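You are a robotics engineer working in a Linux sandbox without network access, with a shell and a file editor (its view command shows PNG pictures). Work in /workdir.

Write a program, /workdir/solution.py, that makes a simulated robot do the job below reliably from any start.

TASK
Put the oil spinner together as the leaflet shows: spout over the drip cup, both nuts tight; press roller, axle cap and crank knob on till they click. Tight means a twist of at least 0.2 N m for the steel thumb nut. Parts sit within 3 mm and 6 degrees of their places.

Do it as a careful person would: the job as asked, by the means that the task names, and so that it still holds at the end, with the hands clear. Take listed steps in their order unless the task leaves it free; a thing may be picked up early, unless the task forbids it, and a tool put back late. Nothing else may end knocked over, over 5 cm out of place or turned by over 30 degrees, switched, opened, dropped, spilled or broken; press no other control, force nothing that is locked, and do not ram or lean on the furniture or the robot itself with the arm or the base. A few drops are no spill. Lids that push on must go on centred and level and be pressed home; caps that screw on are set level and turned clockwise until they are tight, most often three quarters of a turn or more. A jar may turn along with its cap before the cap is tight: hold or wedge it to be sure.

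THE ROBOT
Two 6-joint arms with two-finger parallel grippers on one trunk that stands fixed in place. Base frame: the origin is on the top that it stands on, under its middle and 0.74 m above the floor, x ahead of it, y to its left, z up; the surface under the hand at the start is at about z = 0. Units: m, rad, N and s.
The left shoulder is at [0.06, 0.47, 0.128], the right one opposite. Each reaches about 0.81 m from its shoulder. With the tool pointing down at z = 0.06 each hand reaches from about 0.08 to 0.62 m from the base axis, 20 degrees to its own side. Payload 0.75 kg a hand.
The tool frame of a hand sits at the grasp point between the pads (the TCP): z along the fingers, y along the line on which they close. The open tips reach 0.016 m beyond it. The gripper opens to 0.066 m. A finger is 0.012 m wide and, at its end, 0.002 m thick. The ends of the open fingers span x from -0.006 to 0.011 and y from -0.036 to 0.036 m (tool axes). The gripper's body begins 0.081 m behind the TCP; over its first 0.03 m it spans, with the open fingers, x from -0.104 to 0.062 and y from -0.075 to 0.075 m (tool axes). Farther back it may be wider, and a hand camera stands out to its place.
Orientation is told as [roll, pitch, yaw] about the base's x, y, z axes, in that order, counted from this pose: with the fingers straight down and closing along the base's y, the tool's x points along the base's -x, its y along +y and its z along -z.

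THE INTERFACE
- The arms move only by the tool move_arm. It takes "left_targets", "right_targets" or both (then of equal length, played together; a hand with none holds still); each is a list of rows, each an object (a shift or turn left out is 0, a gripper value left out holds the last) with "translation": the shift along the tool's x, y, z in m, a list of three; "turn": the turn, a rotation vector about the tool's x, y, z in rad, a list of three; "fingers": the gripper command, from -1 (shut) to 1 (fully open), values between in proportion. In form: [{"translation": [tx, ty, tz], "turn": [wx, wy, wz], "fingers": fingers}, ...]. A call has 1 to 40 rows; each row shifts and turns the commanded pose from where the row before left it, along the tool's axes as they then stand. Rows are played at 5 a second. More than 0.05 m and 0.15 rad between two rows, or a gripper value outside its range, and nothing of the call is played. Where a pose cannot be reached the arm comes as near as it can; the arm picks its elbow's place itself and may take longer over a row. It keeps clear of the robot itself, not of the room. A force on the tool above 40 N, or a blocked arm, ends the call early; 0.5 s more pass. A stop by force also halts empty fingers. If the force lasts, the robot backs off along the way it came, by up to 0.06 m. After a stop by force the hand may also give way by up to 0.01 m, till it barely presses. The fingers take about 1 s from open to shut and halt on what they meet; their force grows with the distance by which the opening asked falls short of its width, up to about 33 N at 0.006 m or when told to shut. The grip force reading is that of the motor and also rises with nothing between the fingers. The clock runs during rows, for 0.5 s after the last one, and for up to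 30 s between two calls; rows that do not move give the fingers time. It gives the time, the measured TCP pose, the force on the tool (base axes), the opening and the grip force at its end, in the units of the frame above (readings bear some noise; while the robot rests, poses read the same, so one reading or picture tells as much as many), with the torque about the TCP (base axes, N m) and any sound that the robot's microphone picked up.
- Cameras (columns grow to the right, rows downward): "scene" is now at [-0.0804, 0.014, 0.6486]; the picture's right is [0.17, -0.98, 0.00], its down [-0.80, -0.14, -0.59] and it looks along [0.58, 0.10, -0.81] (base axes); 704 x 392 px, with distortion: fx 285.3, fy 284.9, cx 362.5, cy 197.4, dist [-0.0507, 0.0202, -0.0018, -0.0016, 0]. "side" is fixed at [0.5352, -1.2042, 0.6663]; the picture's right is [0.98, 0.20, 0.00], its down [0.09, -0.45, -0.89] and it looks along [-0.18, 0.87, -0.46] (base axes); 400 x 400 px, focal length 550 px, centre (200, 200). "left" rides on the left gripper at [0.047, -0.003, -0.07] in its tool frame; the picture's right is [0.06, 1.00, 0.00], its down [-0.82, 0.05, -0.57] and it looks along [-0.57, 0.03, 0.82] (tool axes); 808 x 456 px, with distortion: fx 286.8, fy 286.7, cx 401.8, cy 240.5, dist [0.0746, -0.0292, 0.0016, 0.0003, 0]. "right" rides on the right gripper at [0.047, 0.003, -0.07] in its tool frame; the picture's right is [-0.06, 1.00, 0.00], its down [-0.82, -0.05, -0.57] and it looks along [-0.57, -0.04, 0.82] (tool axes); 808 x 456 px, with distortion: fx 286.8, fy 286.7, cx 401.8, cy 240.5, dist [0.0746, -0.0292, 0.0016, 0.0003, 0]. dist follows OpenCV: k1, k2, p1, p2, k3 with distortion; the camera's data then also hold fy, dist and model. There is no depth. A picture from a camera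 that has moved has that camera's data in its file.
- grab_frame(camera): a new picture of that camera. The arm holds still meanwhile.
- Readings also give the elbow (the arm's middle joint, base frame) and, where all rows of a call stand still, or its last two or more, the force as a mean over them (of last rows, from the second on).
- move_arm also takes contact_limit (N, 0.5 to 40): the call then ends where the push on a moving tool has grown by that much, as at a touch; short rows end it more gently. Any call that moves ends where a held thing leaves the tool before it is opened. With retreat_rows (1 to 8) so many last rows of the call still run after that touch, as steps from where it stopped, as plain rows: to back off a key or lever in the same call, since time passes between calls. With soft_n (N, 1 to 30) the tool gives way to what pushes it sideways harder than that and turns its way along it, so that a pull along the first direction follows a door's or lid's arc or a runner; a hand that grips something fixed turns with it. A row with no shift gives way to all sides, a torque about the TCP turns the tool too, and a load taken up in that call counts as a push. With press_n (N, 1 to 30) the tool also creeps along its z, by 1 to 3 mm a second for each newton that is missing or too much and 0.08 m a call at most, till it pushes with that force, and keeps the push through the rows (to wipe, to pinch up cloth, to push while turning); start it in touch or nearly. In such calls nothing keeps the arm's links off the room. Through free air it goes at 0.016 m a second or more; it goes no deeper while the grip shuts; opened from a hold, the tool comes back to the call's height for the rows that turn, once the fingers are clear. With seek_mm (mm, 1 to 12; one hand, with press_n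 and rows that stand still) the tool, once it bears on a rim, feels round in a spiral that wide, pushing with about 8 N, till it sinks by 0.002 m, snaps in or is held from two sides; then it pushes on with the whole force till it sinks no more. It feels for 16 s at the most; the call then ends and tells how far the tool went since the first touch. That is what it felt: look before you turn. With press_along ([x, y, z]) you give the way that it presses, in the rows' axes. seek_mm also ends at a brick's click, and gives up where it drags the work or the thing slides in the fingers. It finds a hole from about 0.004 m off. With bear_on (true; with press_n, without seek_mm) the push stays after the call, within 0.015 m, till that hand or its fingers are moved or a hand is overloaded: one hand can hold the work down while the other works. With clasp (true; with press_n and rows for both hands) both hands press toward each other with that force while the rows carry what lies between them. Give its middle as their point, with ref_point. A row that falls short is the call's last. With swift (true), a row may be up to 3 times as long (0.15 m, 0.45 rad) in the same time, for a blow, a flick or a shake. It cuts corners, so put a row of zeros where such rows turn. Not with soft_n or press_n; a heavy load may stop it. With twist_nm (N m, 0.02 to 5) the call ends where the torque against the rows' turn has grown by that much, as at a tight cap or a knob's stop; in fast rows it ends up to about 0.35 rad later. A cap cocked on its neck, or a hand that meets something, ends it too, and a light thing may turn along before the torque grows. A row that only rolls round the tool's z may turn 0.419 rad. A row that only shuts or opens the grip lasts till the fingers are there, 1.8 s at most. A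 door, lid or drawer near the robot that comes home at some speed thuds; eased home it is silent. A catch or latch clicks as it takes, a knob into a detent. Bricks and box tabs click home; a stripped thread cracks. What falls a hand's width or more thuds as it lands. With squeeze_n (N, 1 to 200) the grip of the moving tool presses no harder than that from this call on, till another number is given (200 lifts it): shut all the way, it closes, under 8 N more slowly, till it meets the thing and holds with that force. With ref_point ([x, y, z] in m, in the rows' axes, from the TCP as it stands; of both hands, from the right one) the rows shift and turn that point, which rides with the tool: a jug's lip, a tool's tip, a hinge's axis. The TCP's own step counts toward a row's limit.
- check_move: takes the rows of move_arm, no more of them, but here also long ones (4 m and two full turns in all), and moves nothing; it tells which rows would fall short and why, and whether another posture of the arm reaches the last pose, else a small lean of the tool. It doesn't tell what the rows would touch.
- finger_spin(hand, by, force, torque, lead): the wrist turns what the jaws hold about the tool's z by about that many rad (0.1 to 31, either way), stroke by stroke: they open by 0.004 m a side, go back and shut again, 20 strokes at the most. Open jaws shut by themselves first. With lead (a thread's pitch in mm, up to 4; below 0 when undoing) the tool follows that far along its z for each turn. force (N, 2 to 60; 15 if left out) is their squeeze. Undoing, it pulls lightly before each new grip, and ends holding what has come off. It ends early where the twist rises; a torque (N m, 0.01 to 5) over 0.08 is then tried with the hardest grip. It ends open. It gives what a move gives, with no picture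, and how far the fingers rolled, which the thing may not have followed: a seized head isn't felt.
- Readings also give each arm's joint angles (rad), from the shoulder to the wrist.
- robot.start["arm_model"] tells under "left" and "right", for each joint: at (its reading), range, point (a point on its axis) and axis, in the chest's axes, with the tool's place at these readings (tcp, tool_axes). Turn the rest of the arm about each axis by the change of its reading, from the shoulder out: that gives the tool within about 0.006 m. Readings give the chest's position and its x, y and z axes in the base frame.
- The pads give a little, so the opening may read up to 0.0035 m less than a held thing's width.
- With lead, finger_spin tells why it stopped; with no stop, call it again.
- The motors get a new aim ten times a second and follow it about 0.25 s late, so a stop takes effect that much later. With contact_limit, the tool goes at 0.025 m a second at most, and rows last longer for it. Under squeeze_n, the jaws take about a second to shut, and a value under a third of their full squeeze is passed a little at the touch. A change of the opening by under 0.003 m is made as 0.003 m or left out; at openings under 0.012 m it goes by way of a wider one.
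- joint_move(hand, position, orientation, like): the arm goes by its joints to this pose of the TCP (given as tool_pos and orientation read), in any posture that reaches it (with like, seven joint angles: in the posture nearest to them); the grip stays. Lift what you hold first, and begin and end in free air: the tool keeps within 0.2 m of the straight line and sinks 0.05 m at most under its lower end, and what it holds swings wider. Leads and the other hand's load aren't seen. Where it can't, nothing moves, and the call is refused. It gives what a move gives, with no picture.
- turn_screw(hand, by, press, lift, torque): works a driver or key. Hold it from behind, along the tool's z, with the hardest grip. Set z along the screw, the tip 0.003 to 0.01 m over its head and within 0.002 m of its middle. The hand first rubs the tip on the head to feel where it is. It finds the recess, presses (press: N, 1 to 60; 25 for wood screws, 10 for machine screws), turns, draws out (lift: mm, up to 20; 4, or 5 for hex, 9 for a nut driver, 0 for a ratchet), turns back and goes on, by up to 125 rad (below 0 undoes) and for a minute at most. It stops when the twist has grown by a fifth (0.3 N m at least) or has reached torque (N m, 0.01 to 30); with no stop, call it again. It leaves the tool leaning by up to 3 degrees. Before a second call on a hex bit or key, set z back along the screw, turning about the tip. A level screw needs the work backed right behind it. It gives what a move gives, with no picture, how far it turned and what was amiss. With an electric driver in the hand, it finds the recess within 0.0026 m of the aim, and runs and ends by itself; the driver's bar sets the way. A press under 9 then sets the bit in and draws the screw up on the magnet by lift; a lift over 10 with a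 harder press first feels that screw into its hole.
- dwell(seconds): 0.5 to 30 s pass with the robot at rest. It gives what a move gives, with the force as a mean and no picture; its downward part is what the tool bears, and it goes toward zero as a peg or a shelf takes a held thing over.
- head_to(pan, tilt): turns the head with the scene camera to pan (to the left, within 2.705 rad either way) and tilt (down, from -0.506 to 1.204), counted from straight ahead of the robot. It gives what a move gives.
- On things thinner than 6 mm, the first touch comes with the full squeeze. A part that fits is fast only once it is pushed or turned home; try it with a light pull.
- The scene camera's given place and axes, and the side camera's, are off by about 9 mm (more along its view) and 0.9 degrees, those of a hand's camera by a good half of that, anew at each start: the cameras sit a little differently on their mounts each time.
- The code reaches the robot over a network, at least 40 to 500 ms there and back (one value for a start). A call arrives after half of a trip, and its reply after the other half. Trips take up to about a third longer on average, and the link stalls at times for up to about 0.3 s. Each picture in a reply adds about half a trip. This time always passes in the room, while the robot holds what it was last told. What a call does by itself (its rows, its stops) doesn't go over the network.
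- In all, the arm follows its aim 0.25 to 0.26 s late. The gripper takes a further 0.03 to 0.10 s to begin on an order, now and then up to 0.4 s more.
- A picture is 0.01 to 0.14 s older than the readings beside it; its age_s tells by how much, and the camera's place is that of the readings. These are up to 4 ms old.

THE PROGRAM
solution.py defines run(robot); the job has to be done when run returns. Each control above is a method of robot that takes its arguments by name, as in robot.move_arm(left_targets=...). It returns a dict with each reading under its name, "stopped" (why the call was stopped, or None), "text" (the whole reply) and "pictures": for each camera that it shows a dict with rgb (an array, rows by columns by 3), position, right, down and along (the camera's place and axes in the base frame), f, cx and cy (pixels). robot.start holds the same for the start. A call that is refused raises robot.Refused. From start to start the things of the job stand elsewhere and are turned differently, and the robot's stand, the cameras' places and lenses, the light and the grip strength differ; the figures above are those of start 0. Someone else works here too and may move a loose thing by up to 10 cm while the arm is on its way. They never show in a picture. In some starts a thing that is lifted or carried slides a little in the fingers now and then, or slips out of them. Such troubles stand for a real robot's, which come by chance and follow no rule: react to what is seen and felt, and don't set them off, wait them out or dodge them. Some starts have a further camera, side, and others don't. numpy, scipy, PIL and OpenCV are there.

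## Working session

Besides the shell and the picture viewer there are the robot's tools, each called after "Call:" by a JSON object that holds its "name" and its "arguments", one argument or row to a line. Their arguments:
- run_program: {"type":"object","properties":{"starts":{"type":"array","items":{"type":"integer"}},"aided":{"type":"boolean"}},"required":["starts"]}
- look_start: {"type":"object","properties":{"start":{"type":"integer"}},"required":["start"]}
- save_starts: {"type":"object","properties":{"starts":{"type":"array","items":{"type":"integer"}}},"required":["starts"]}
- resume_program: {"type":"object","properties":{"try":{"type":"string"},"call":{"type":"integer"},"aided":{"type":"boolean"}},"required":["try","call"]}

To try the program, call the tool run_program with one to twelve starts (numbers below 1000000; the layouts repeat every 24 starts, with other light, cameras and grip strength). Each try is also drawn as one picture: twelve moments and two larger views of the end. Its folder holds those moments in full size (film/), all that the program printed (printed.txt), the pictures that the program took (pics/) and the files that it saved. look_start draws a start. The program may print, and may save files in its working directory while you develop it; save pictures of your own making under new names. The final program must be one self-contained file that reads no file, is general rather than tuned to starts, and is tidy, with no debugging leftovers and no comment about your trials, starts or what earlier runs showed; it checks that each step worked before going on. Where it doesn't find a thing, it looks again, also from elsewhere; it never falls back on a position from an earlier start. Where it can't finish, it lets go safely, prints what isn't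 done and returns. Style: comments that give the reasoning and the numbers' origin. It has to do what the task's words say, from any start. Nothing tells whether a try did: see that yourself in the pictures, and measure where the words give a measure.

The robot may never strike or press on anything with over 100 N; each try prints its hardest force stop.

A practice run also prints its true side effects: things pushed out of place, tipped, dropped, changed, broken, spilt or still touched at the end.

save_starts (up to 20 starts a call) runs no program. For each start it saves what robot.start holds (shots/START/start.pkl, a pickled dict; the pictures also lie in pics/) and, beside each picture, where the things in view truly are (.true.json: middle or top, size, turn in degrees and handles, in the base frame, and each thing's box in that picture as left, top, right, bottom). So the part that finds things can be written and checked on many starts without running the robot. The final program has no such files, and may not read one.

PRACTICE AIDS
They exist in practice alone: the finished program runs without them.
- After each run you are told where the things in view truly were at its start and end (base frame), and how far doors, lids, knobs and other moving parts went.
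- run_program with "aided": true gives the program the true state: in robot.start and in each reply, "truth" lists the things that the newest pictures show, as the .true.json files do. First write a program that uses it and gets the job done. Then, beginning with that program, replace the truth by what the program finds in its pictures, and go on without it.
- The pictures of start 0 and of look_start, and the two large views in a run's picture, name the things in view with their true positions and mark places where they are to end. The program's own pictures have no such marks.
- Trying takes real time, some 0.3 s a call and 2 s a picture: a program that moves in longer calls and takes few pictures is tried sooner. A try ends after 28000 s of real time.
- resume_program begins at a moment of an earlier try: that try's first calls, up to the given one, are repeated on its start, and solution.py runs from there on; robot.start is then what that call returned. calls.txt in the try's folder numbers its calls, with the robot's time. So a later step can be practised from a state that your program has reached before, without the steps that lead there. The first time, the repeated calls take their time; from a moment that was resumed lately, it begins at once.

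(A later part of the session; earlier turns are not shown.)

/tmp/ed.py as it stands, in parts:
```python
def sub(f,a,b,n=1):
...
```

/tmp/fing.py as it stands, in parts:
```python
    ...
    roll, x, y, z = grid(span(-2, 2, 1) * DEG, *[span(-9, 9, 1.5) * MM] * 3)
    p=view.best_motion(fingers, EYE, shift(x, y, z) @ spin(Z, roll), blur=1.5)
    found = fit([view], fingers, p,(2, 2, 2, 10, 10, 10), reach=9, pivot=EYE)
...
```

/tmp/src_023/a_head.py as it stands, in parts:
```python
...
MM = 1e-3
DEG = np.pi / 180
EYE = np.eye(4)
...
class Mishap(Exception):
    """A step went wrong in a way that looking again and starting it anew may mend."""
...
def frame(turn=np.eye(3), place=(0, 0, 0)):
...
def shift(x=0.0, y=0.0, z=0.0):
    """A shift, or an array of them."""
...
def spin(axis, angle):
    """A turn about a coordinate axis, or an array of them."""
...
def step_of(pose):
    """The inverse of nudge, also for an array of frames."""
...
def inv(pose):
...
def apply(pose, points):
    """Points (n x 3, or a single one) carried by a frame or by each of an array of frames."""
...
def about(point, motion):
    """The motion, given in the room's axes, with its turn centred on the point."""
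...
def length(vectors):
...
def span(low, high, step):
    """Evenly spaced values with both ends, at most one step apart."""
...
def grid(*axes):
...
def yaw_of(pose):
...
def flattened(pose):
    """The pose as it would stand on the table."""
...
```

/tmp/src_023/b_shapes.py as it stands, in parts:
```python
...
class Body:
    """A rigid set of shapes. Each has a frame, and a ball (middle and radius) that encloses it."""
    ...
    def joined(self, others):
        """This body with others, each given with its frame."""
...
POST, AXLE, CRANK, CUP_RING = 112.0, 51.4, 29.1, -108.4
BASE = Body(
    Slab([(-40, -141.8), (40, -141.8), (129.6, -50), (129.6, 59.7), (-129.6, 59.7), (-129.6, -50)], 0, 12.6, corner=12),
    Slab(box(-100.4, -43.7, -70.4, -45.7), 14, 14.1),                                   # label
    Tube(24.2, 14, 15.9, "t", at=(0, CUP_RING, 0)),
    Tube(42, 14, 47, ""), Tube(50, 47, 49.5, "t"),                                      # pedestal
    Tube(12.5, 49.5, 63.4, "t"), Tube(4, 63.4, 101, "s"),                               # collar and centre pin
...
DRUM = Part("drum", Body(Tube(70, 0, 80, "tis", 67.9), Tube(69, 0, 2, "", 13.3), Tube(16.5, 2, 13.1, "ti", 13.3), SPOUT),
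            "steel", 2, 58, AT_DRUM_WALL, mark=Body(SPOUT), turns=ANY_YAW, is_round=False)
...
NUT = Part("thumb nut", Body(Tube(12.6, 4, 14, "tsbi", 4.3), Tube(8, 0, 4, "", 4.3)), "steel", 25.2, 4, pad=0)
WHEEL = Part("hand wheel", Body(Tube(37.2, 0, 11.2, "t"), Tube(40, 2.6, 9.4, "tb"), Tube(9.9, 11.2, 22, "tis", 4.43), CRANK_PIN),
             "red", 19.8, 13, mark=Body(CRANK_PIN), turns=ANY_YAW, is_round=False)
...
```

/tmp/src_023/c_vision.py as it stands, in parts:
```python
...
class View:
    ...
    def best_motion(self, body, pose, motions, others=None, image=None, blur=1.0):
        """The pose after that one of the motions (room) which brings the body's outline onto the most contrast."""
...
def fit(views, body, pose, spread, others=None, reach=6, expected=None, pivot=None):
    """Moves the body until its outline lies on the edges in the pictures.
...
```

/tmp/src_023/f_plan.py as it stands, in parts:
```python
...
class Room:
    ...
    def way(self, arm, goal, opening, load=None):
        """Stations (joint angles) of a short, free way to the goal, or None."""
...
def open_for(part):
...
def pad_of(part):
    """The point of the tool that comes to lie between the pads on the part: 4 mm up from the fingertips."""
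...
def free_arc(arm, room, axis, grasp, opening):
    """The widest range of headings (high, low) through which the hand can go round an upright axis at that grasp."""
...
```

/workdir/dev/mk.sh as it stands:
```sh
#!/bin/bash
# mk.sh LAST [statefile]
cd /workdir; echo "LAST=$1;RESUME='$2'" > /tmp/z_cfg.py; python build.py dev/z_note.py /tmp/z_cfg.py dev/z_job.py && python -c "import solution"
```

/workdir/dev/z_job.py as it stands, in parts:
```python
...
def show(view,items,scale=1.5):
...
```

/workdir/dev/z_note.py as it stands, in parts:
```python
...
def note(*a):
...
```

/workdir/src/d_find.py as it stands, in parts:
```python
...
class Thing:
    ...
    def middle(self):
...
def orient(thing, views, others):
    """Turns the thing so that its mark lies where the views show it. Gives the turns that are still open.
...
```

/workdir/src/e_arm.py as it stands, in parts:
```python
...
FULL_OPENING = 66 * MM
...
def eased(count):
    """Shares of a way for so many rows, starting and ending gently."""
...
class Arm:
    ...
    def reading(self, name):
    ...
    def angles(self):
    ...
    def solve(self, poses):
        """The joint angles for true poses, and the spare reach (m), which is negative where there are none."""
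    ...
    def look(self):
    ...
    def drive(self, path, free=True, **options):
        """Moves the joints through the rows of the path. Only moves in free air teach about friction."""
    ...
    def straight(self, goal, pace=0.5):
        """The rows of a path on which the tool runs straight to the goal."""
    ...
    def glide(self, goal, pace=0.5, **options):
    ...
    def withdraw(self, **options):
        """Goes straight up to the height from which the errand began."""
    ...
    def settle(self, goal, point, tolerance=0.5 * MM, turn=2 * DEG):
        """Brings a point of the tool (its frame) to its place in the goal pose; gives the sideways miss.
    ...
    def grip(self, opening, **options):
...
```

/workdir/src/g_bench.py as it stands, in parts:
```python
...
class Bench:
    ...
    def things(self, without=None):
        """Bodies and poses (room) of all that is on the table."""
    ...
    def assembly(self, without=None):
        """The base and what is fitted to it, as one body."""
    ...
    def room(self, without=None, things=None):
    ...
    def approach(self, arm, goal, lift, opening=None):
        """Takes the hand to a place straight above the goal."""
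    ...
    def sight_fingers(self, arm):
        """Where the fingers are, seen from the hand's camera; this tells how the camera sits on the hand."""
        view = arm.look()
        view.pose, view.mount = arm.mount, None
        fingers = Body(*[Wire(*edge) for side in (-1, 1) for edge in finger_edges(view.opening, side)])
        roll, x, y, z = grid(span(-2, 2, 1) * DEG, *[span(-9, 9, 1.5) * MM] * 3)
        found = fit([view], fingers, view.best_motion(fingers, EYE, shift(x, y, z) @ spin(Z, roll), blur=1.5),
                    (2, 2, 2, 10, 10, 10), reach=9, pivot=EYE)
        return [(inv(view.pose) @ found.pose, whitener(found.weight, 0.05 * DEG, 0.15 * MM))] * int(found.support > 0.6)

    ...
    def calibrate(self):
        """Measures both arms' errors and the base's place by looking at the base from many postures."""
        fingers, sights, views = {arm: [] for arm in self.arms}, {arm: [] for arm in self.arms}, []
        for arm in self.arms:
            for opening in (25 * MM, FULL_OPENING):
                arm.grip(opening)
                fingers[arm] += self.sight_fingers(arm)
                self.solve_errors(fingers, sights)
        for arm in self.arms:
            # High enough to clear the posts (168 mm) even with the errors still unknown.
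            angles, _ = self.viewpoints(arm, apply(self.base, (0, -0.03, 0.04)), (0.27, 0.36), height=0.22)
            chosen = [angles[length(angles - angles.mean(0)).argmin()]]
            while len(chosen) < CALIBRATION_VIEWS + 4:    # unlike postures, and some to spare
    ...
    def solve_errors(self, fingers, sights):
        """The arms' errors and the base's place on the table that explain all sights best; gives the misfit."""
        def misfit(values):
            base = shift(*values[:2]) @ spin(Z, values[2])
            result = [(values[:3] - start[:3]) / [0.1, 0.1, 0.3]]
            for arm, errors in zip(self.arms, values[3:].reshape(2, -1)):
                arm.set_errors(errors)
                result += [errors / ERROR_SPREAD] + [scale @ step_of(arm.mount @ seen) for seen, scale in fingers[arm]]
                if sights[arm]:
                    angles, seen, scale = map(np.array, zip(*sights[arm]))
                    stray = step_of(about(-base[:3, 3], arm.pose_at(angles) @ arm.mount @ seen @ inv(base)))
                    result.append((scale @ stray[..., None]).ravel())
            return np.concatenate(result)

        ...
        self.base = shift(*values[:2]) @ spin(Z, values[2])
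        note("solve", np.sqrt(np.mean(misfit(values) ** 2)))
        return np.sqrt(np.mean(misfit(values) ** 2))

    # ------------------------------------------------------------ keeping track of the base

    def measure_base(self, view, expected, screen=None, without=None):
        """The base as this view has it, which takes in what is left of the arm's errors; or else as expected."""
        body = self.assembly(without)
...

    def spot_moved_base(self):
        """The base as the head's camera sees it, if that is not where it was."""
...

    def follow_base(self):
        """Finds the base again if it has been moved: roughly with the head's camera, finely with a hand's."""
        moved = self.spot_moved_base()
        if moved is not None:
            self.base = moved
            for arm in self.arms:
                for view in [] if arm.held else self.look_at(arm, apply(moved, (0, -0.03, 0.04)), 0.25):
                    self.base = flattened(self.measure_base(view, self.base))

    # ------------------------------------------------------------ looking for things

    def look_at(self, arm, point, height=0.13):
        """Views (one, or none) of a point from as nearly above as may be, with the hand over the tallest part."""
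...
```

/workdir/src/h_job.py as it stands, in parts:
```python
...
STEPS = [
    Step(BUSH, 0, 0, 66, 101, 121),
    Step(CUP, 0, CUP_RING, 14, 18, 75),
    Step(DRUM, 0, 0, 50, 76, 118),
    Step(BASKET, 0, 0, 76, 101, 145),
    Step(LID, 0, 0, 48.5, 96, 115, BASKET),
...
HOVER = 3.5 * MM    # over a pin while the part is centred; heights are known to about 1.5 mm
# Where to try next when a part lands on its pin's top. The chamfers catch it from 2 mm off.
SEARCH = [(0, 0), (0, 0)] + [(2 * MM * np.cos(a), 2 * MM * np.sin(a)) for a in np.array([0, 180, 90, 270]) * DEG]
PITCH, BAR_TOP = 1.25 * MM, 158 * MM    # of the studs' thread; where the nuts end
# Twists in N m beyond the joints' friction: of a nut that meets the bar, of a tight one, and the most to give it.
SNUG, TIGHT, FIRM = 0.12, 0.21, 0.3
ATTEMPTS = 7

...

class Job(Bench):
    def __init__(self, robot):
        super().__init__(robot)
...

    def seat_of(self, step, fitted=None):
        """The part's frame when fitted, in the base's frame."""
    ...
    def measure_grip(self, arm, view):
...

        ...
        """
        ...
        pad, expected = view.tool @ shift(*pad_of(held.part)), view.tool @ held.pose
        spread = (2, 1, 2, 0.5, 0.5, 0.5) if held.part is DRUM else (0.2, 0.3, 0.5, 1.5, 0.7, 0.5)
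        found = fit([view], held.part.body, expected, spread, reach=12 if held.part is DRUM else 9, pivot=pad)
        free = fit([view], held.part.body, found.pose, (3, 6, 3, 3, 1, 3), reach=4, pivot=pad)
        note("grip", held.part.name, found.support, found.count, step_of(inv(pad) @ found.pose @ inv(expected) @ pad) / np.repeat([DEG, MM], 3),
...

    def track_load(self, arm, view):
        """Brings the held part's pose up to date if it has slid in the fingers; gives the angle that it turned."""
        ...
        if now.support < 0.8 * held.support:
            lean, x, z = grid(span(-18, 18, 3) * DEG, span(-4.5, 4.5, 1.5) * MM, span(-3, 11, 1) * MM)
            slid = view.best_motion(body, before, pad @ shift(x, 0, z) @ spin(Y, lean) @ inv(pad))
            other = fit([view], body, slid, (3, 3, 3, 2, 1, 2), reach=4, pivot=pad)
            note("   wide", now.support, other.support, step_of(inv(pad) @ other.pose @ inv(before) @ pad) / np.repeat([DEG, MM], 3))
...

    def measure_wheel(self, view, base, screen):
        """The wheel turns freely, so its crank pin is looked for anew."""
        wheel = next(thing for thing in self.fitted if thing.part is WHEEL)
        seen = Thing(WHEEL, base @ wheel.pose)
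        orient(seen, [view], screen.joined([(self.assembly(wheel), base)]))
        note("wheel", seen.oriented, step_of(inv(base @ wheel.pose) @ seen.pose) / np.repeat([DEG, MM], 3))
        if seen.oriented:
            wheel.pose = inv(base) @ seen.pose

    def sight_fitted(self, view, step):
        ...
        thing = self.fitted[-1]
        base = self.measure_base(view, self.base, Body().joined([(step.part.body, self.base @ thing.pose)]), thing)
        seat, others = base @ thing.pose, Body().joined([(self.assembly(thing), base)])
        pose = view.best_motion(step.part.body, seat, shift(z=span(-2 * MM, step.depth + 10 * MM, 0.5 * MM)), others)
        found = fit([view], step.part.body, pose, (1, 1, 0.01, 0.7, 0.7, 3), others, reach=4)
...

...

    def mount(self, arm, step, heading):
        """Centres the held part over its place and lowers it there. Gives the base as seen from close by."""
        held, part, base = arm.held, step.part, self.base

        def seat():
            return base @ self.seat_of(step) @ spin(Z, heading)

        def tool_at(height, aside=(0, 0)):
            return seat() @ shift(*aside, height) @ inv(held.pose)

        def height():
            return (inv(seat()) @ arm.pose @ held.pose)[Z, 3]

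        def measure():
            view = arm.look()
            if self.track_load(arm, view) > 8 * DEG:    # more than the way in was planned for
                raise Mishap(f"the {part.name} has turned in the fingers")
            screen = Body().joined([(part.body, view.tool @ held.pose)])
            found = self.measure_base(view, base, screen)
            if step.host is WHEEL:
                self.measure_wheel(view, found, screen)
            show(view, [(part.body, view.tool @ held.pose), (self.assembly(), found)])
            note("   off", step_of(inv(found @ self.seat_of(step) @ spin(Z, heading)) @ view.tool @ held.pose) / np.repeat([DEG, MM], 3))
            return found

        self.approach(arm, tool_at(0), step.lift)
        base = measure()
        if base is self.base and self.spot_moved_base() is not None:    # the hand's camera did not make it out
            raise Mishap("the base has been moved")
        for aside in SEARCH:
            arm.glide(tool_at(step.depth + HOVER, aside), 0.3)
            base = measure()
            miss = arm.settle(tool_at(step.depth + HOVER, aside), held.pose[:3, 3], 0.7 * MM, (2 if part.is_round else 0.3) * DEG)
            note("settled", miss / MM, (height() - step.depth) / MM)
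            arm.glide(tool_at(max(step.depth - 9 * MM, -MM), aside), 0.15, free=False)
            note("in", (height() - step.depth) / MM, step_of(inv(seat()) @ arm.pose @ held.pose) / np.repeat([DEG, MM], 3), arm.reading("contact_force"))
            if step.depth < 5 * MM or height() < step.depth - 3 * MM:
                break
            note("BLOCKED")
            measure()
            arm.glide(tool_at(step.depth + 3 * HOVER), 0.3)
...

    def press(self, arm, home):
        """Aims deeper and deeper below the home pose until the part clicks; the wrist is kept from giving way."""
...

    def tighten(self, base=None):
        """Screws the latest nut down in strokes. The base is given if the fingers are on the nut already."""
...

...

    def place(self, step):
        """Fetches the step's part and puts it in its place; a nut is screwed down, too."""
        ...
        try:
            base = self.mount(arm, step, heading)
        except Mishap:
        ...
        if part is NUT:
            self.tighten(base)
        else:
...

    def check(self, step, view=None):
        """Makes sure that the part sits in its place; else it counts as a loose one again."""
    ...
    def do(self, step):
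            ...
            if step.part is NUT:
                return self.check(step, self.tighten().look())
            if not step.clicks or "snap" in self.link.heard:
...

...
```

```bash
cd /workdir; rm -rf /tmp/src_026; cp -r src /tmp/src_026; cat /tmp/ed.py; cat > /tmp/e1.py <<'E'
import sys;sys.path.insert(0,'/tmp')
from ed import sub
g='src/g_bench.py'
sub(g,'''        found = fit([view], fingers, view.best_motion(fingers, EYE, shift(x, y, z) @ spin(Z, roll), blur=1.5),
                    (2, 2, 2, 10, 10, 10), reach=9, pivot=EYE)
''','''        light = view.tones[..., 0]
        outlines = np.maximum(light, 0.7 * np.median(light[:150]))    # blots out the edges within the dark fingers
        pose = view.best_motion(fingers, EYE, shift(x, y, z) @ spin(Z, roll), image=outlines, blur=1.5)
        found = fit([view], fingers, pose, (2, 2, 2, 10, 10, 10), reach=6, pivot=EYE)
''')
sub(g,'for opening in (25 * MM, FULL_OPENING):','for opening in (45 * MM, 25 * MM, FULL_OPENING):')
sub(g,'''        note("solve", np.sqrt(np.mean(misfit(values) ** 2)))
        return np.sqrt(np.mean(misfit(values) ** 2))
''','''        note("solve", np.sqrt(np.mean(misfit(values) ** 2)))
        return np.sqrt(np.mean(np.minimum(misfit(values) ** 2, 16)))    # a single bad sight is outvoted
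''')
s=open(g).read()
a=s.index('    def measure_base(');b=s.index('    def spot_moved_base(')
s=s[:a]+'''    def track_base(self, views, screen, least=2 * MM):
        """Follows the base, which slides if a hand pushes it; gives whether the views make it out.

        Only the base's own edges count, as the parts on it have play. One close view places it to about a
        millimetre, which is no better than it is known; so a change of less than least is let be.
        """
        others, spread = screen.joined(self.things()[1:]), (0.01, 0.01, 0.5, 2, 2, 0.5)
        found = fit(views, BASE, self.base, spread, others, reach=4)
        if found.support < 0.5 and found.count > 100:
            x, y, yaw = grid(*[span(-10, 10, 1.5) * MM] * 2, span(-4, 4, 1) * DEG)
            pose = views[0].best_motion(BASE, self.base, about(self.base[:3, 3], shift(x, y) @ spin(Z, yaw)), others)
            other = fit(views, BASE, pose, spread, others, reach=4)
            note("   wide base", found.support, other.support)
            found = other if other.support > found.support + 0.15 else found
        seen = found.support > 0.4 and found.count > 100
        posts = [(-POST * MM, 0, 0), (POST * MM, 0, 0)]
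        moved = length(apply(flattened(found.pose), posts) - apply(self.base, posts)).max()
        note("base", found.support, found.count, step_of(inv(self.base) @ found.pose)[2:] / [DEG, MM, MM, MM], moved / MM)
        if seen and moved > least:
            note("BASE MOVED", moved / MM)
            self.base = flattened(found.pose)
        return seen

'''+s[b:]
a=s.index('    def follow_base(');b=s.index('    # ------------------------------------------------------------ looking for things')
s=s[:a]+'''    def follow_base(self):
        """Makes sure where the base is: roughly with the head's camera, finely with those of the empty hands."""
        moved = self.spot_moved_base()
        self.base = self.base if moved is None else moved
        views = [view for arm in self.arms if not arm.held for view in self.look_at(arm, apply(self.base, (0, -0.04, 0)), 0.25)]
        if views:
            self.track_base(views, Body(), 0.8 * MM)

'''+s[b:]
open(g,'w').write(s)

h='src/h_job.py'
sub(h,'''# Twists in N m beyond the joints' friction: of a nut that meets the bar, of a tight one, and the most to give it.
SNUG, TIGHT, FIRM = 0.12, 0.21, 0.3
''','''# Twists in N m: of a nut that meets the bar, of a tight one, and the most to give it.
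SNUG, TIGHT, FIRM = 0.12, 0.21, 0.28
WRIST_FRICTION = 0.05                   # N m; what the last joint reads while it turns a loose nut
''')
sub(h,'''class Job(Bench):
''','''def slides_of(part):
    """The ways in which the part may move between the pads, in their frame."""
    if part is DRUM:    # a thin, curved wall also rolls and swivels
        roll, lean, swivel, z = grid(span(-4, 4, 1) * DEG, span(-6, 6, 3) * DEG, span(-7, 7, 1) * DEG, span(-2, 10, 1.5) * MM)
        return shift(z=z) @ spin(X, roll) @ spin(Y, lean) @ spin(Z, swivel)
    lean, x, z = grid(span(-18, 18, 3) * DEG, span(-4.5, 4.5, 1.5) * MM, span(-3, 11, 1) * MM)
    return shift(x, 0, z) @ spin(Y, lean)


class Job(Bench):
''')
sub(h,'''        spread = (2, 1, 2, 0.5, 0.5, 0.5) if held.part is DRUM else (0.2, 0.3, 0.5, 1.5, 0.7, 0.5)
        found = fit([view], held.part.body, expected, spread, reach=12 if held.part is DRUM else 9, pivot=pad)
''','''        if held.part is DRUM:
            pose = view.best_motion(DRUM.body, expected, pad @ slides_of(DRUM) @ inv(pad))
            found = fit([view], DRUM.body, pose, (2, 1, 5, 0.5, 1, 1), reach=4, expected=expected, pivot=pad)
        else:
            found = fit([view], held.part.body, expected, (0.2, 0.3, 0.5, 1.5, 0.7, 0.5), reach=9, pivot=pad)
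''')
sub(h,'''            lean, x, z = grid(span(-18, 18, 3) * DEG, span(-4.5, 4.5, 1.5) * MM, span(-3, 11, 1) * MM)
            slid = view.best_motion(body, before, pad @ shift(x, 0, z) @ spin(Y, lean) @ inv(pad))
''','''            slid = view.best_motion(body, before, pad @ slides_of(held.part) @ inv(pad))
''')
sub(h,'''    def measure_wheel(self, view, base, screen):
        """The wheel turns freely, so its crank pin is looked for anew."""
        wheel = next(thing for thing in self.fitted if thing.part is WHEEL)
        seen = Thing(WHEEL, base @ wheel.pose)
        orient(seen, [view], screen.joined([(self.assembly(wheel), base)]))
        note("wheel", seen.oriented, step_of(inv(base @ wheel.pose) @ seen.pose) / np.repeat([DEG, MM], 3))
        if seen.oriented:
            wheel.pose = inv(base) @ seen.pose
''','''    def measure_wheel(self, view, screen):
        """The wheel turns freely, so its crank pin is looked for anew."""
        wheel = next(thing for thing in self.fitted if thing.part is WHEEL)
        seen = Thing(WHEEL, self.base @ wheel.pose)
        orient(seen, [view], screen.joined(self.things(wheel)))
        note("wheel", seen.oriented, step_of(inv(self.base @ wheel.pose) @ seen.pose) / np.repeat([DEG, MM], 3))
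        if seen.oriented:
            wheel.pose = inv(self.base) @ seen.pose
''')
sub(h,'''        base = self.measure_base(view, self.base, Body().joined([(step.part.body, self.base @ thing.pose)]), thing)
        seat, others = base @ thing.pose, Body().joined([(self.assembly(thing), base)])
''','''        self.track_base([view], Body())
        seat, others = self.base @ thing.pose, Body().joined(self.things(thing))
''')
sub(h,'(self.assembly(thing), base)])\n        return seen','(self.assembly(thing), self.base)])\n        return seen')
s=open(h).read()
a=s.index('    def mount(');b=s.index('    def press(')
s=s[:a]+'''    def mount(self, arm, step, heading):
        """Centres the held part over its place and lowers it there."""
        held, part = arm.held, step.part

        def seat():
            return self.base @ self.seat_of(step) @ spin(Z, heading)

        def tool_at(height, aside=(0, 0)):
            return seat() @ shift(*aside, height) @ inv(held.pose)

        def height():
            return (inv(seat()) @ arm.pose @ held.pose)[Z, 3]

        def measure():
            """Whether the hand's camera makes out the base past the part."""
            view = arm.look()
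            if self.track_load(arm, view) > 8 * DEG:    # more than the way in was planned for
                raise Mishap(f"the {part.name} has turned in the fingers")
            screen = Body().joined([(part.body, view.tool @ held.pose)])
            seen = self.track_base([view], screen)
            if step.host is WHEEL:
                self.measure_wheel(view, screen)
            show(view, [(part.body, view.tool @ held.pose), (self.assembly(), self.base)])
            note("   off", step_of(inv(seat()) @ view.tool @ held.pose) / np.repeat([DEG, MM], 3))
            return seen

        self.approach(arm, tool_at(0), step.lift)
        if not measure() and self.spot_moved_base() is not None:
            raise Mishap("the base has been moved")
        # Aiming 9 mm down the pin presses with some 10 N if the part lands on top, which its grip still bears.
        # A part that has gone on trails that aim by up to 2.5 mm; one that has not stays on the pin's taper.
        entered = max(step.depth - 5.5 * MM, min(step.depth, 4 * MM))
        for aside in SEARCH:
            arm.glide(tool_at(step.depth + HOVER, aside), 0.3)
            measure()
            miss = arm.settle(tool_at(step.depth + HOVER, aside), held.pose[:3, 3], 0.7 * MM, (2 if part.is_round else 0.3) * DEG)
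            note("settled", miss / MM, (height() - step.depth) / MM)
            arm.glide(tool_at(max(step.depth - 9 * MM, -2 * MM), aside), 0.15, free=False)
            note("in", (height() - step.depth) / MM, step_of(inv(seat()) @ arm.pose @ held.pose) / np.repeat([DEG, MM], 3), arm.reading("contact_force"))
            if height() < entered:
                break
            note("BLOCKED")
            arm.glide(tool_at(step.depth + 3 * HOVER, aside), 0.3)
        else:
            raise Mishap(f"the {part.name} does not go onto its pin")
        if step.depth > 8 * MM:
            arm.glide(tool_at(0), 0.2, free=False)
            note("down", step_of(inv(seat()) @ arm.pose @ held.pose) / np.repeat([DEG, MM], 3), arm.reading("contact_force"))
        # The fork leaves the spout two degrees either way, and holds it 13 mm up if it lands on a prong.
        for turn in np.array([3, -3, 6, -6, 9, -9]) * DEG:
            if part is DRUM and height() > NEARLY_DOWN:
                note("FORK", turn / DEG)
                arm.glide(tool_at(18 * MM), 0.3, free=False)
                heading = turn
                arm.glide(tool_at(18 * MM), 0.2, free=False)
                arm.glide(tool_at(0), 0.2, free=False)
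        if height() > NEARLY_DOWN:
            raise Mishap(f"the {part.name} does not go all the way down")
        if step.clicks:
            self.press(arm, tool_at(0))

'''+s[b:]
a=s.index('    def tighten(');b=s.index('    def place(')
s=s[:a]+'''    def tighten(self, step):
        """Screws the latest nut down in strokes, whether it has just been set on or has been let go half way."""
        (arm, grasp), nut, opening = self.wrench, self.fitted[-1], open_for(NUT)
        upright = grasp[Z, Z] < -0.999
        high, low = free_arc(arm, self.room(nut), self.base @ self.seat_of(step), grasp, opening)
        if high - low < 0.65:
            raise Mishap("there is no room to turn the nut")

        def hand(heading, rise=0.0, inset=0.0):
            return self.base @ nut.pose @ spin(Z, heading) @ shift(z=rise) @ grasp @ shift(-inset)

        def heading():
            return low - 0.2 + (yaw_of(inv(self.base @ nut.pose) @ arm.pose @ inv(grasp)) - low + 0.2) % (2 * np.pi)

        def swing(end, rate, rise=0.0, inset=0.0):
            start = heading()
            path = arm.solve(hand(start + eased(int(abs(end - start) / rate) + 2) * (end - start), rise, inset))[0]
            if upright and not rise:    # only the last joint has to move
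                path = np.c_[np.tile(arm.angles[:5], (len(path), 1)), path[:, 5]]
            return path

        def turns_left():
            return (nut.pose[Z, 3] - BAR_TOP) / PITCH

        def twist():
            """Only the torque about the tool's own axis is free of the other joints' friction."""
            axis = arm.pose[:3, Z]
            return (-axis @ arm.reading("wrist_torque") - WRIST_FRICTION) / -axis[Z]

        def regrip(room_needed, inset=0.0):
            arm.grip(opening)
            if heading() - low < room_needed and upright:
                arm.drive(swing(high, 0.4))
            elif heading() - low < room_needed:
                arm.drive(np.vstack([arm.straight(hand(heading(), 18 * MM)), swing(high, 0.13, 18 * MM)]))
                arm.glide(hand(high), 0.3)
            miss = arm.settle(hand(min(heading(), high), inset=inset), pad_of(NUT), 0.7 * MM, 4 * DEG)
            arm.grip(0)
            note("   regrip", miss / MM, arm.opening / MM, arm.reading("wrist_torque"))
            if abs(arm.opening / MM - NUT.width) > 3:
                raise Mishap("the fingers did not shut on the nut")

        def stroke(turn, rise=0.0):
            """Whether the nut has met resistance."""
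            start = heading()
            path = swing(max(start - turn, low), 0.4 if upright and turn > 1 and not rise else 0.12, rise)
            stopped = arm.drive(path, free=False, twist_nm=SNUG)["stopped"]
            nut.pose[Z, 3] = max(nut.pose[Z, 3] - (start - heading()) / (2 * np.pi) * PITCH, BAR_TOP)
            note("stroke", start - heading(), turns_left(), (stopped or "")[:50], twist(), arm.reading("wrist_torque"), arm.reading("contact_force"),
                 step_of(inv(hand(heading())) @ arm.pose) / np.repeat([DEG, MM], 3), arm.opening / MM)
            return bool(stopped) or twist() > SNUG

        def wring():
            """Turns on in small steps, over one of the nut's twelve flats at most; gives the greatest twist.

            The pads slip at about 0.26 N m, and then the nut rolls along them. So it is held in their middle.
            """
            regrip(0.6, INSET)
            start, most = heading(), 0.0
            for turn in span(0.075, 0.6, 0.075):
                arm.drive(swing(start - turn, 0.1, inset=INSET), free=False)
                note("   wring", start - heading(), twist(), arm.reading("wrist_torque"), arm.reading("contact_force"), step_of(inv(hand(heading(), inset=INSET)) @ arm.pose)[3:] / MM, arm.opening / MM)
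                slipping, most = twist() < most + 0.01, max(twist(), most)
                if most > FIRM or (slipping and most > TIGHT + 0.03):
                    break
            return most

        if arm.held:
            arm.held = None
            stroke(3.0, -3 * MM)    # pressing lightly, for the thread to catch
        else:
            self.approach(arm, hand(high), step.lift, opening)
            self.track_base([arm.look()], Body())
            arm.glide(hand(high), 0.3)
            regrip(0)
        # The last third of a turn is made in short strokes. The thread may have caught up to two turns late.
        wrings = []
        for _ in range(int(turns_left() * 2 * np.pi / (high - low)) + 40):
            if heading() - low < 0.3:
                regrip(0.3)
            if stroke(max((turns_left() - 0.35) * 2 * np.pi, 0.5)):
                for _ in range(2 if turns_left() < 1 else 0):
                    wrings.append(wring())
                    if wrings[-1] > FIRM or sum(most > TIGHT for most in wrings) > 1:
                        arm.grip(opening)
                        return arm.withdraw()
                regrip(0.6)
        raise Mishap("the nut does not get tight")

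'''+s[b:]
open(h,'w').write(s)
sub(h,'''            base = self.mount(arm, step, heading)''','''            self.mount(arm, step, heading)''')
sub(h,'''            self.tighten(base)''','''            self.tighten(step)''')
sub(h,'''                return self.check(step, self.tighten().look())''','''                self.tighten(step)
                return self.check(step)''')
sub(h,'''# Where to try next''','''NEARLY_DOWN = 6.5 * MM    # the arm trails its aim by up to 5 mm; a part that is let go falls the rest
# Where to try next''')
sub(h,'''ATTEMPTS = 7''','''INSET = 3 * MM                          # from the tool's axis to the middle of the pads
ATTEMPTS = 7''')
E
python /tmp/e1.py; grep -n "measure_base" src/*.py; sed -n '/    def do(self/,/when things go wrong/p' src/h_job.py
```

```text
def sub(f,a,b,n=1):
    f='/workdir/'+f
    s=open(f).read();assert s.count(a)>=1,(f,a);open(f,'w').write(s.replace(a,b) if n==0 else s.replace(a,b,n))
    def do(self, step):
        """Does the step, or what is left of it."""
        if len(self.fitted) > STEPS.index(step):
            self.check(step)
            if step.part is NUT:
                self.tighten(step)
                return self.check(step)
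            if not step.clicks or "snap" in self.link.heard:
                return None
            self.loose.append(Thing(step.part, self.base @ self.fitted.pop().pose))
        return self.check(step, self.place(step).look())

    # ------------------------------------------------------------ when things go wrong
```

```bash
cd /workdir; cat > /tmp/e2.py <<'E'
import sys;sys.path.insert(0,'/tmp')
from ed import sub
h='src/h_job.py'
sub(h,'''        if len(self.fitted) > STEPS.index(step):
            self.check(step)
            if step.part is NUT:
                self.tighten(step)
                return self.check(step)
            if not step.clicks or "snap" in self.link.heard:
                return None
            self.loose.append(Thing(step.part, self.base @ self.fitted.pop().pose))
        return self.check(step, self.place(step).look())
''','''        if len(self.fitted) > STEPS.index(step):
            self.check(step)
            if step.part is NUT:
                self.tighten(step)
                self.check(step)
            elif step.clicks and "snap" not in self.link.heard:
                self.loose.append(Thing(step.part, self.base @ self.fitted.pop().pose))
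        if len(self.fitted) == STEPS.index(step):
            self.check(step, self.place(step).look())
        if step.part is NUT:    # the twist may have shifted the base
            self.follow_base()
''')
E
python /tmp/e2.py; sed -i 's/p=view.best_motion(fingers, EYE, shift(x, y, z) @ spin(Z, roll), blur=1.5)/light=view.tones[...,0];p=view.best_motion(fingers, EYE, shift(x, y, z) @ spin(Z, roll), image=np.maximum(light, 0.7 * np.median(light[:150])),blur=1.5)/; s/reach=9/reach=6/; s#runs/026_start5'"'"'))#runs/026_start*'"'"'))#' /tmp/fing.py; dev/mk.sh 14; python /tmp/fing.py
```

```text
s/026_start0 010_left 0.98 [ 0.   0.   0.  -1.5  1.5  1.5] [ 0.05  0.44  0.19 -2.35  1.36  4.86]
s/026_start0 012_left 0.96 [ 0.   0.   0.  -4.5  1.5  9. ] [-0.03  0.52 -0.07 -3.64  1.49  7.89]
s/026_start0 017_right 0.97 [0.  0.  0.  6.  1.5 1.5] [-0.27  0.33 -0.32  6.59  1.77  0.26]
/026_start10 012_left 0.96 [ 0.   0.   0.  -1.5  3.  -3. ] [ 0.18  0.58  0.35 -1.61  3.06 -2.33]
s/026_start5 010_left 0.96 [ 0.  0.  0. -6.  3.  3.] [ 0.55  0.26  0.73 -5.57  3.21  3.56]
s/026_start5 012_left 0.96 [ 0.   0.   0.  -7.5  3.   6. ] [ 0.49  0.29  0.42 -6.95  3.37  6.49]
s/026_start5 015_right 0.96 [ 0.   0.   1.  -1.5  3.   3. ] [-0.57  0.27 -0.61 -1.18  2.32  3.64]
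s/026_start5 017_right 0.94 [ 0.   0.  -1.   0.   1.5  0. ] [-0.44  0.33 -0.31 -0.38  2.35  1.88]
s/026_start9 010_left 0.98 [ 0.   0.  -1.  -3.  -1.5  3. ] [ 0.27  0.25  0.09 -1.67 -1.32  0.74]
s/026_start9 012_left 0.95 [ 0.   0.  -1.  -3.  -1.5  3. ] [ 0.16  0.25 -0.17 -2.83 -1.24  3.44]
s/026_start9 017_right 0.95 [ 0.   0.   0.  -3.   1.5  7.5] [ 0.49  0.45  0.25 -2.84  1.57  6.34]
```

Call:
{"name": "run_program", "arguments": {
  "starts": [0,10,9,5],
  "aided": true
}}

```text
start 0: the program ran to its end; ended at 1229 s after 724 calls; force stops 0; side effects: none; picture: runs/027_start0/film.png
truly, at the start (base frame, m): spinner base middle [0.325, 0.033, 0.084], turned -88.0 degrees; drip cup middle [0.214, -0.328, 0.014], turned -37.0 degrees; bearing bush middle [0.085, -0.231, 0.005], turned 82.0 degrees; spinner drum middle [0.56, 0.294, 0.04], turned 95.0 degrees; spinner basket middle [0.282, 0.298, 0.048], turned -85.0 degrees; spinner lid middle [0.269, 0.484, 0.011], turned 159.0 degrees; spacer sleeve middle [0.13, -0.085, 0.02], turned -131.0 degrees; spacer sleeve middle [0.336, -0.258, 0.02], turned 61.0 degrees; bridge bar middle [0.279, -0.173, 0.021], turned -169.0 degrees; hand wheel middle [0.496, -0.377, 0.013], turned 146.0 degrees; steel thumb nut middle [0.109, -0.173, 0.007], turned -112.0 degrees; steel thumb nut middle [0.472, -0.028, 0.007], turned -40.0 degrees; drive roller middle [0.445, -0.221, 0.009], turned -32.0 degrees; axle cap middle [0.507, -0.239, 0.007], turned 174.0 degrees; crank knob middle [0.407, 0.225, 0.009], turned 86.0 degrees; oil spinner leaflet middle [0.634, -0.01, 0.133], turned -90.0 degrees
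truly, at the end (base frame, m): spinner base middle [0.326, 0.033, 0.084], turned -89.0 degrees; drip cup middle [0.259, 0.031, 0.028], turned -81.0 degrees; bearing bush middle [0.367, 0.034, 0.071], turned 23.0 degrees; spinner drum middle [0.354, 0.034, 0.09], turned -87.0 degrees; spinner basket middle [0.367, 0.034, 0.124], turned -118.0 degrees; spinner lid middle [0.367, 0.034, 0.135], turned 130.0 degrees; spacer sleeve middle [0.364, 0.146, 0.128], turned -84.0 degrees; spacer sleeve middle [0.37, -0.078, 0.128], turned 47.0 degrees; bridge bar middle [0.366, 0.034, 0.168], turned -89.0 degrees; hand wheel middle [0.368, -0.018, 0.17], turned -90.0 degrees; steel thumb nut middle [0.37, -0.078, 0.165], turned -8.0 degrees; steel thumb nut middle [0.364, 0.146, 0.165], turned 165.0 degrees; drive roller middle [0.367, 0.033, 0.168], turned 29.0 degrees; axle cap middle [0.368, -0.017, 0.187], turned 129.0 degrees; crank knob middle [0.407, 0.225, 0.009], turned 86.0 degrees; oil spinner leaflet middle [0.634, -0.01, 0.133], turned -90.0 degrees
Trouble: the basket is no longer where it was.
Trouble: the axle cap has turned in the fingers.
Trouble: the axle cap does not go onto its pin.
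Trouble: cannot tell which way the crank knob faces.
Trouble: cannot tell which way the crank knob faces.
Trouble: cannot tell which way the crank knob faces.
Trouble: cannot tell which way the crank knob faces.
Trouble: cannot tell which way the crank knob faces.
Trouble: cannot tell which way the crank knob faces.
Trouble: cannot tell which way the crank knob faces.
Traceback (most recent call last):
  File "solution.py", line 2243, in run
    b.persist(b.do,STEPS[k])
    ~~~~~~~~~^^^^^^^^^^^^^^^
  File "solution.py", line 2159, in persist
    raise Mishap(f"it went wrong {ATTEMPTS} times")
<run_path>.Mishap: it went wrong 7 times

start 10: the program ran to its end; ended at 1043 s after 532 calls; force stops 0; side effects: none; picture: runs/027_start10/film.png
truly, at the start (base frame, m): spinner base middle [0.382, -0.017, 0.084], turned 2.0 degrees; drip cup middle [0.093, -0.211, 0.014], turned 156.0 degrees; bearing bush middle [0.606, -0.294, 0.005], turned 151.0 degrees; spinner drum middle [0.482, 0.322, 0.04], turned -172.0 degrees; spinner basket middle [0.281, 0.261, 0.048], turned 141.0 degrees; spinner lid middle [0.272, 0.487, 0.011], turned 49.0 degrees; spacer sleeve middle [0.502, -0.34, 0.02], turned 131.0 degrees; spacer sleeve middle [0.154, -0.146, 0.02], turned -170.0 degrees; bridge bar middle [0.533, -0.4, 0.021], turned -175.0 degrees; hand wheel middle [0.395, -0.242, 0.013], turned -9.0 degrees; steel thumb nut middle [0.314, -0.34, 0.007], turned -125.0 degrees; steel thumb nut middle [0.248, -0.472, 0.007], turned -95.0 degrees; drive roller middle [0.205, -0.194, 0.009], turned 7.0 degrees; axle cap middle [0.215, -0.129, 0.007], turned -28.0 degrees; crank knob middle [0.607, 0.421, 0.009], turned -127.0 degrees; oil spinner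 leaflet middle [0.634, -0.01, 0.133], turned -90.0 degrees
truly, at the end (base frame, m): spinner base middle [0.382, -0.017, 0.084], turned 2.0 degrees; drip cup middle [0.384, -0.085, 0.028], turned 172.0 degrees; bearing bush middle [0.381, 0.024, 0.071], turned -88.0 degrees; spinner drum middle [0.38, 0.012, 0.09], turned 1.0 degrees; spinner basket middle [0.381, 0.025, 0.124], turned 131.0 degrees; spinner lid middle [0.406, 0.074, 0.144], turned -11.0 degrees; spacer sleeve middle [0.502, -0.34, 0.02], turned 131.0 degrees; spacer sleeve middle [0.154, -0.146, 0.02], turned -170.0 degrees; bridge bar middle [0.533, -0.4, 0.021], turned -175.0 degrees; hand wheel middle [0.395, -0.242, 0.013], turned -9.0 degrees; steel thumb nut middle [0.314, -0.34, 0.007], turned -125.0 degrees; steel thumb nut middle [0.248, -0.472, 0.007], turned -95.0 degrees; drive roller middle [0.205, -0.194, 0.009], turned 7.0 degrees; axle cap middle [0.215, -0.129, 0.007], turned -28.0 degrees; crank knob middle [0.607, 0.421, 0.009], turned -127.0 degrees
Trouble: the bearing bush has turned in the fingers.
Trouble: stopped in row 22 (left hand): the held thing left the tool; the commanded pose is now the measured one.
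Trouble: the lid is nowhere to be seen.
Trouble: the lid is nowhere to be seen.
Trouble: the lid is nowhere to be seen.
Trouble: the lid is nowhere to be seen.
Trouble: the lid is nowhere to be seen.
Trouble: the lid is nowhere to be seen.
Traceback (most recent call last):
  File "solution.py", line 2243, in run
    b.persist(b.do,STEPS[k])
    ~~~~~~~~~^^^^^^^^^^^^^^^
  File "solution.py", line 2159, in persist
    raise Mishap(f"it went wrong {ATTEMPTS} times")
<run_path>.Mishap: it went wrong 7 times

start 9: the program ran to its end; ended at 478 s after 261 calls; force stops 0; side effects: spin bridge is still touched; picture: runs/027_start9/film.png
truly, at the start (base frame, m): spinner base middle [0.403, 0.069, 0.084], turned -82.0 degrees; drip cup middle [0.111, -0.074, 0.014], turned -22.0 degrees; bearing bush middle [0.246, -0.04, 0.005], turned 30.0 degrees; spinner drum middle [0.572, 0.307, 0.04], turned 89.0 degrees; spinner basket middle [0.177, 0.208, 0.048], turned -46.0 degrees; spinner lid middle [0.309, 0.477, 0.011], turned -80.0 degrees; spacer sleeve middle [0.424, -0.157, 0.02], turned -120.0 degrees; spacer sleeve middle [0.239, -0.113, 0.02], turned 152.0 degrees; bridge bar middle [0.204, -0.333, 0.021], turned 177.0 degrees; hand wheel middle [0.409, -0.232, 0.013], turned 79.0 degrees; steel thumb nut middle [0.307, -0.273, 0.007], turned -70.0 degrees; steel thumb nut middle [0.519, -0.277, 0.007], turned 82.0 degrees; drive roller middle [0.372, -0.348, 0.009], turned 93.0 degrees; axle cap middle [0.169, -0.2, 0.007], turned 10.0 degrees; crank knob middle [0.48, 0.436, 0.009], turned -170.0 degrees; oil spinner leaflet middle [0.634, -0.01, 0.133], turned -90.0 degrees
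truly, at the end (base frame, m): spinner base middle [0.403, 0.069, 0.084], turned -82.0 degrees; drip cup middle [0.335, 0.059, 0.028], turned 47.0 degrees; bearing bush middle [0.443, 0.075, 0.071], turned 54.0 degrees; spinner drum middle [0.431, 0.073, 0.09], turned -81.0 degrees; spinner basket middle [0.443, 0.074, 0.124], turned -38.0 degrees; spinner lid middle [0.443, 0.075, 0.135], turned -117.0 degrees; spacer sleeve middle [0.428, 0.186, 0.128], turned 145.0 degrees; spacer sleeve middle [0.459, -0.036, 0.128], turned 130.0 degrees; bridge bar middle [0.238, -0.471, 0.321], turned -180.0 degrees; hand wheel middle [0.409, -0.232, 0.013], turned 79.0 degrees; steel thumb nut middle [0.307, -0.273, 0.007], turned -70.0 degrees; steel thumb nut middle [0.519, -0.277, 0.007], turned 82.0 degrees; drive roller middle [0.372, -0.348, 0.009], turned 93.0 degrees; axle cap middle [0.169, -0.2, 0.007], turned 10.0 degrees; crank knob middle [0.48, 0.436, 0.009], turned -170.0 degrees
Trouble: no place to put the bridge bar down.
Trouble: no place to put the bridge bar down.
Trouble: no place to put the bridge bar down.
Trouble: no place to put the bridge bar down.
Trouble: no place to put the bridge bar down.
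Trouble: no place to put the bridge bar down.
Trouble: no place to put the bridge bar down.
Traceback (most recent call last):
  File "solution.py", line 2243, in run
    b.persist(b.do,STEPS[k])
    ~~~~~~~~~^^^^^^^^^^^^^^^
  File "solution.py", line 2159, in persist
    raise Mishap(f"it went wrong {ATTEMPTS} times")
<run_path>.Mishap: it went wrong 7 times

start 5: the program ran to its end; ended at 514 s after 271 calls; force stops 0; side effects: spin bridge is still touched; picture: runs/027_start5/film.png
truly, at the start (base frame, m): spinner base middle [0.242, 0.029, 0.084], turned -20.0 degrees; drip cup middle [0.235, -0.247, 0.014], turned -129.0 degrees; bearing bush middle [0.395, -0.278, 0.005], turned 21.0 degrees; spinner drum middle [0.565, 0.355, 0.04], turned -33.0 degrees; spinner basket middle [0.28, 0.26, 0.048], turned 85.0 degrees; spinner lid middle [0.228, 0.488, 0.011], turned 122.0 degrees; spacer sleeve middle [0.113, -0.265, 0.02], turned 64.0 degrees; spacer sleeve middle [0.173, -0.181, 0.02], turned 122.0 degrees; bridge bar middle [0.472, -0.237, 0.021], turned -83.0 degrees; hand wheel middle [0.37, -0.175, 0.013], turned -70.0 degrees; steel thumb nut middle [0.171, -0.376, 0.007], turned 127.0 degrees; steel thumb nut middle [0.343, -0.424, 0.007], turned -173.0 degrees; drive roller middle [0.491, 0.079, 0.009], turned -157.0 degrees; axle cap middle [0.115, -0.339, 0.007], turned -26.0 degrees; crank knob middle [0.424, 0.3, 0.009], turned -135.0 degrees; oil spinner leaflet middle [0.627, -0.009, 0.133], turned -91.0 degrees
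truly, at the end (base frame, m): spinner base middle [0.242, 0.03, 0.084], turned -20.0 degrees; drip cup middle [0.219, -0.034, 0.028], turned -122.0 degrees; spinner drum middle [0.252, 0.056, 0.09], turned -22.0 degrees; spinner basket middle [0.256, 0.068, 0.124], turned 65.0 degrees; spinner lid middle [0.257, 0.068, 0.135], turned 85.0 degrees; spacer sleeve middle [0.361, 0.03, 0.128], turned 58.0 degrees; spacer sleeve middle [0.151, 0.106, 0.128], turned 132.0 degrees; bridge bar middle [0.24, -0.471, 0.319], turned 180.0 degrees; hand wheel middle [0.37, -0.175, 0.013], turned -70.0 degrees; steel thumb nut middle [0.171, -0.376, 0.007], turned 127.0 degrees; steel thumb nut middle [0.343, -0.424, 0.007], turned -173.0 degrees; drive roller middle [0.491, 0.079, 0.009], turned -157.0 degrees; axle cap middle [0.115, -0.339, 0.007], turned -26.0 degrees; crank knob middle [0.424, 0.3, 0.009], turned -135.0 degrees
Trouble: the lid has turned in the fingers.
Trouble: no place to put the bridge bar down.
Trouble: no place to put the bridge bar down.
Trouble: no place to put the bridge bar down.
Trouble: no place to put the bridge bar down.
Trouble: no place to put the bridge bar down.
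Trouble: no place to put the bridge bar down.
Trouble: no place to put the bridge bar down.
Traceback (most recent call last):
  File "solution.py", line 2243, in run
    b.persist(b.do,STEPS[k])
    ~~~~~~~~~^^^^^^^^^^^^^^^
  File "solution.py", line 2159, in persist
    raise Mishap(f"it went wrong {ATTEMPTS} times")
<run_path>.Mishap: it went wrong 7 times
```

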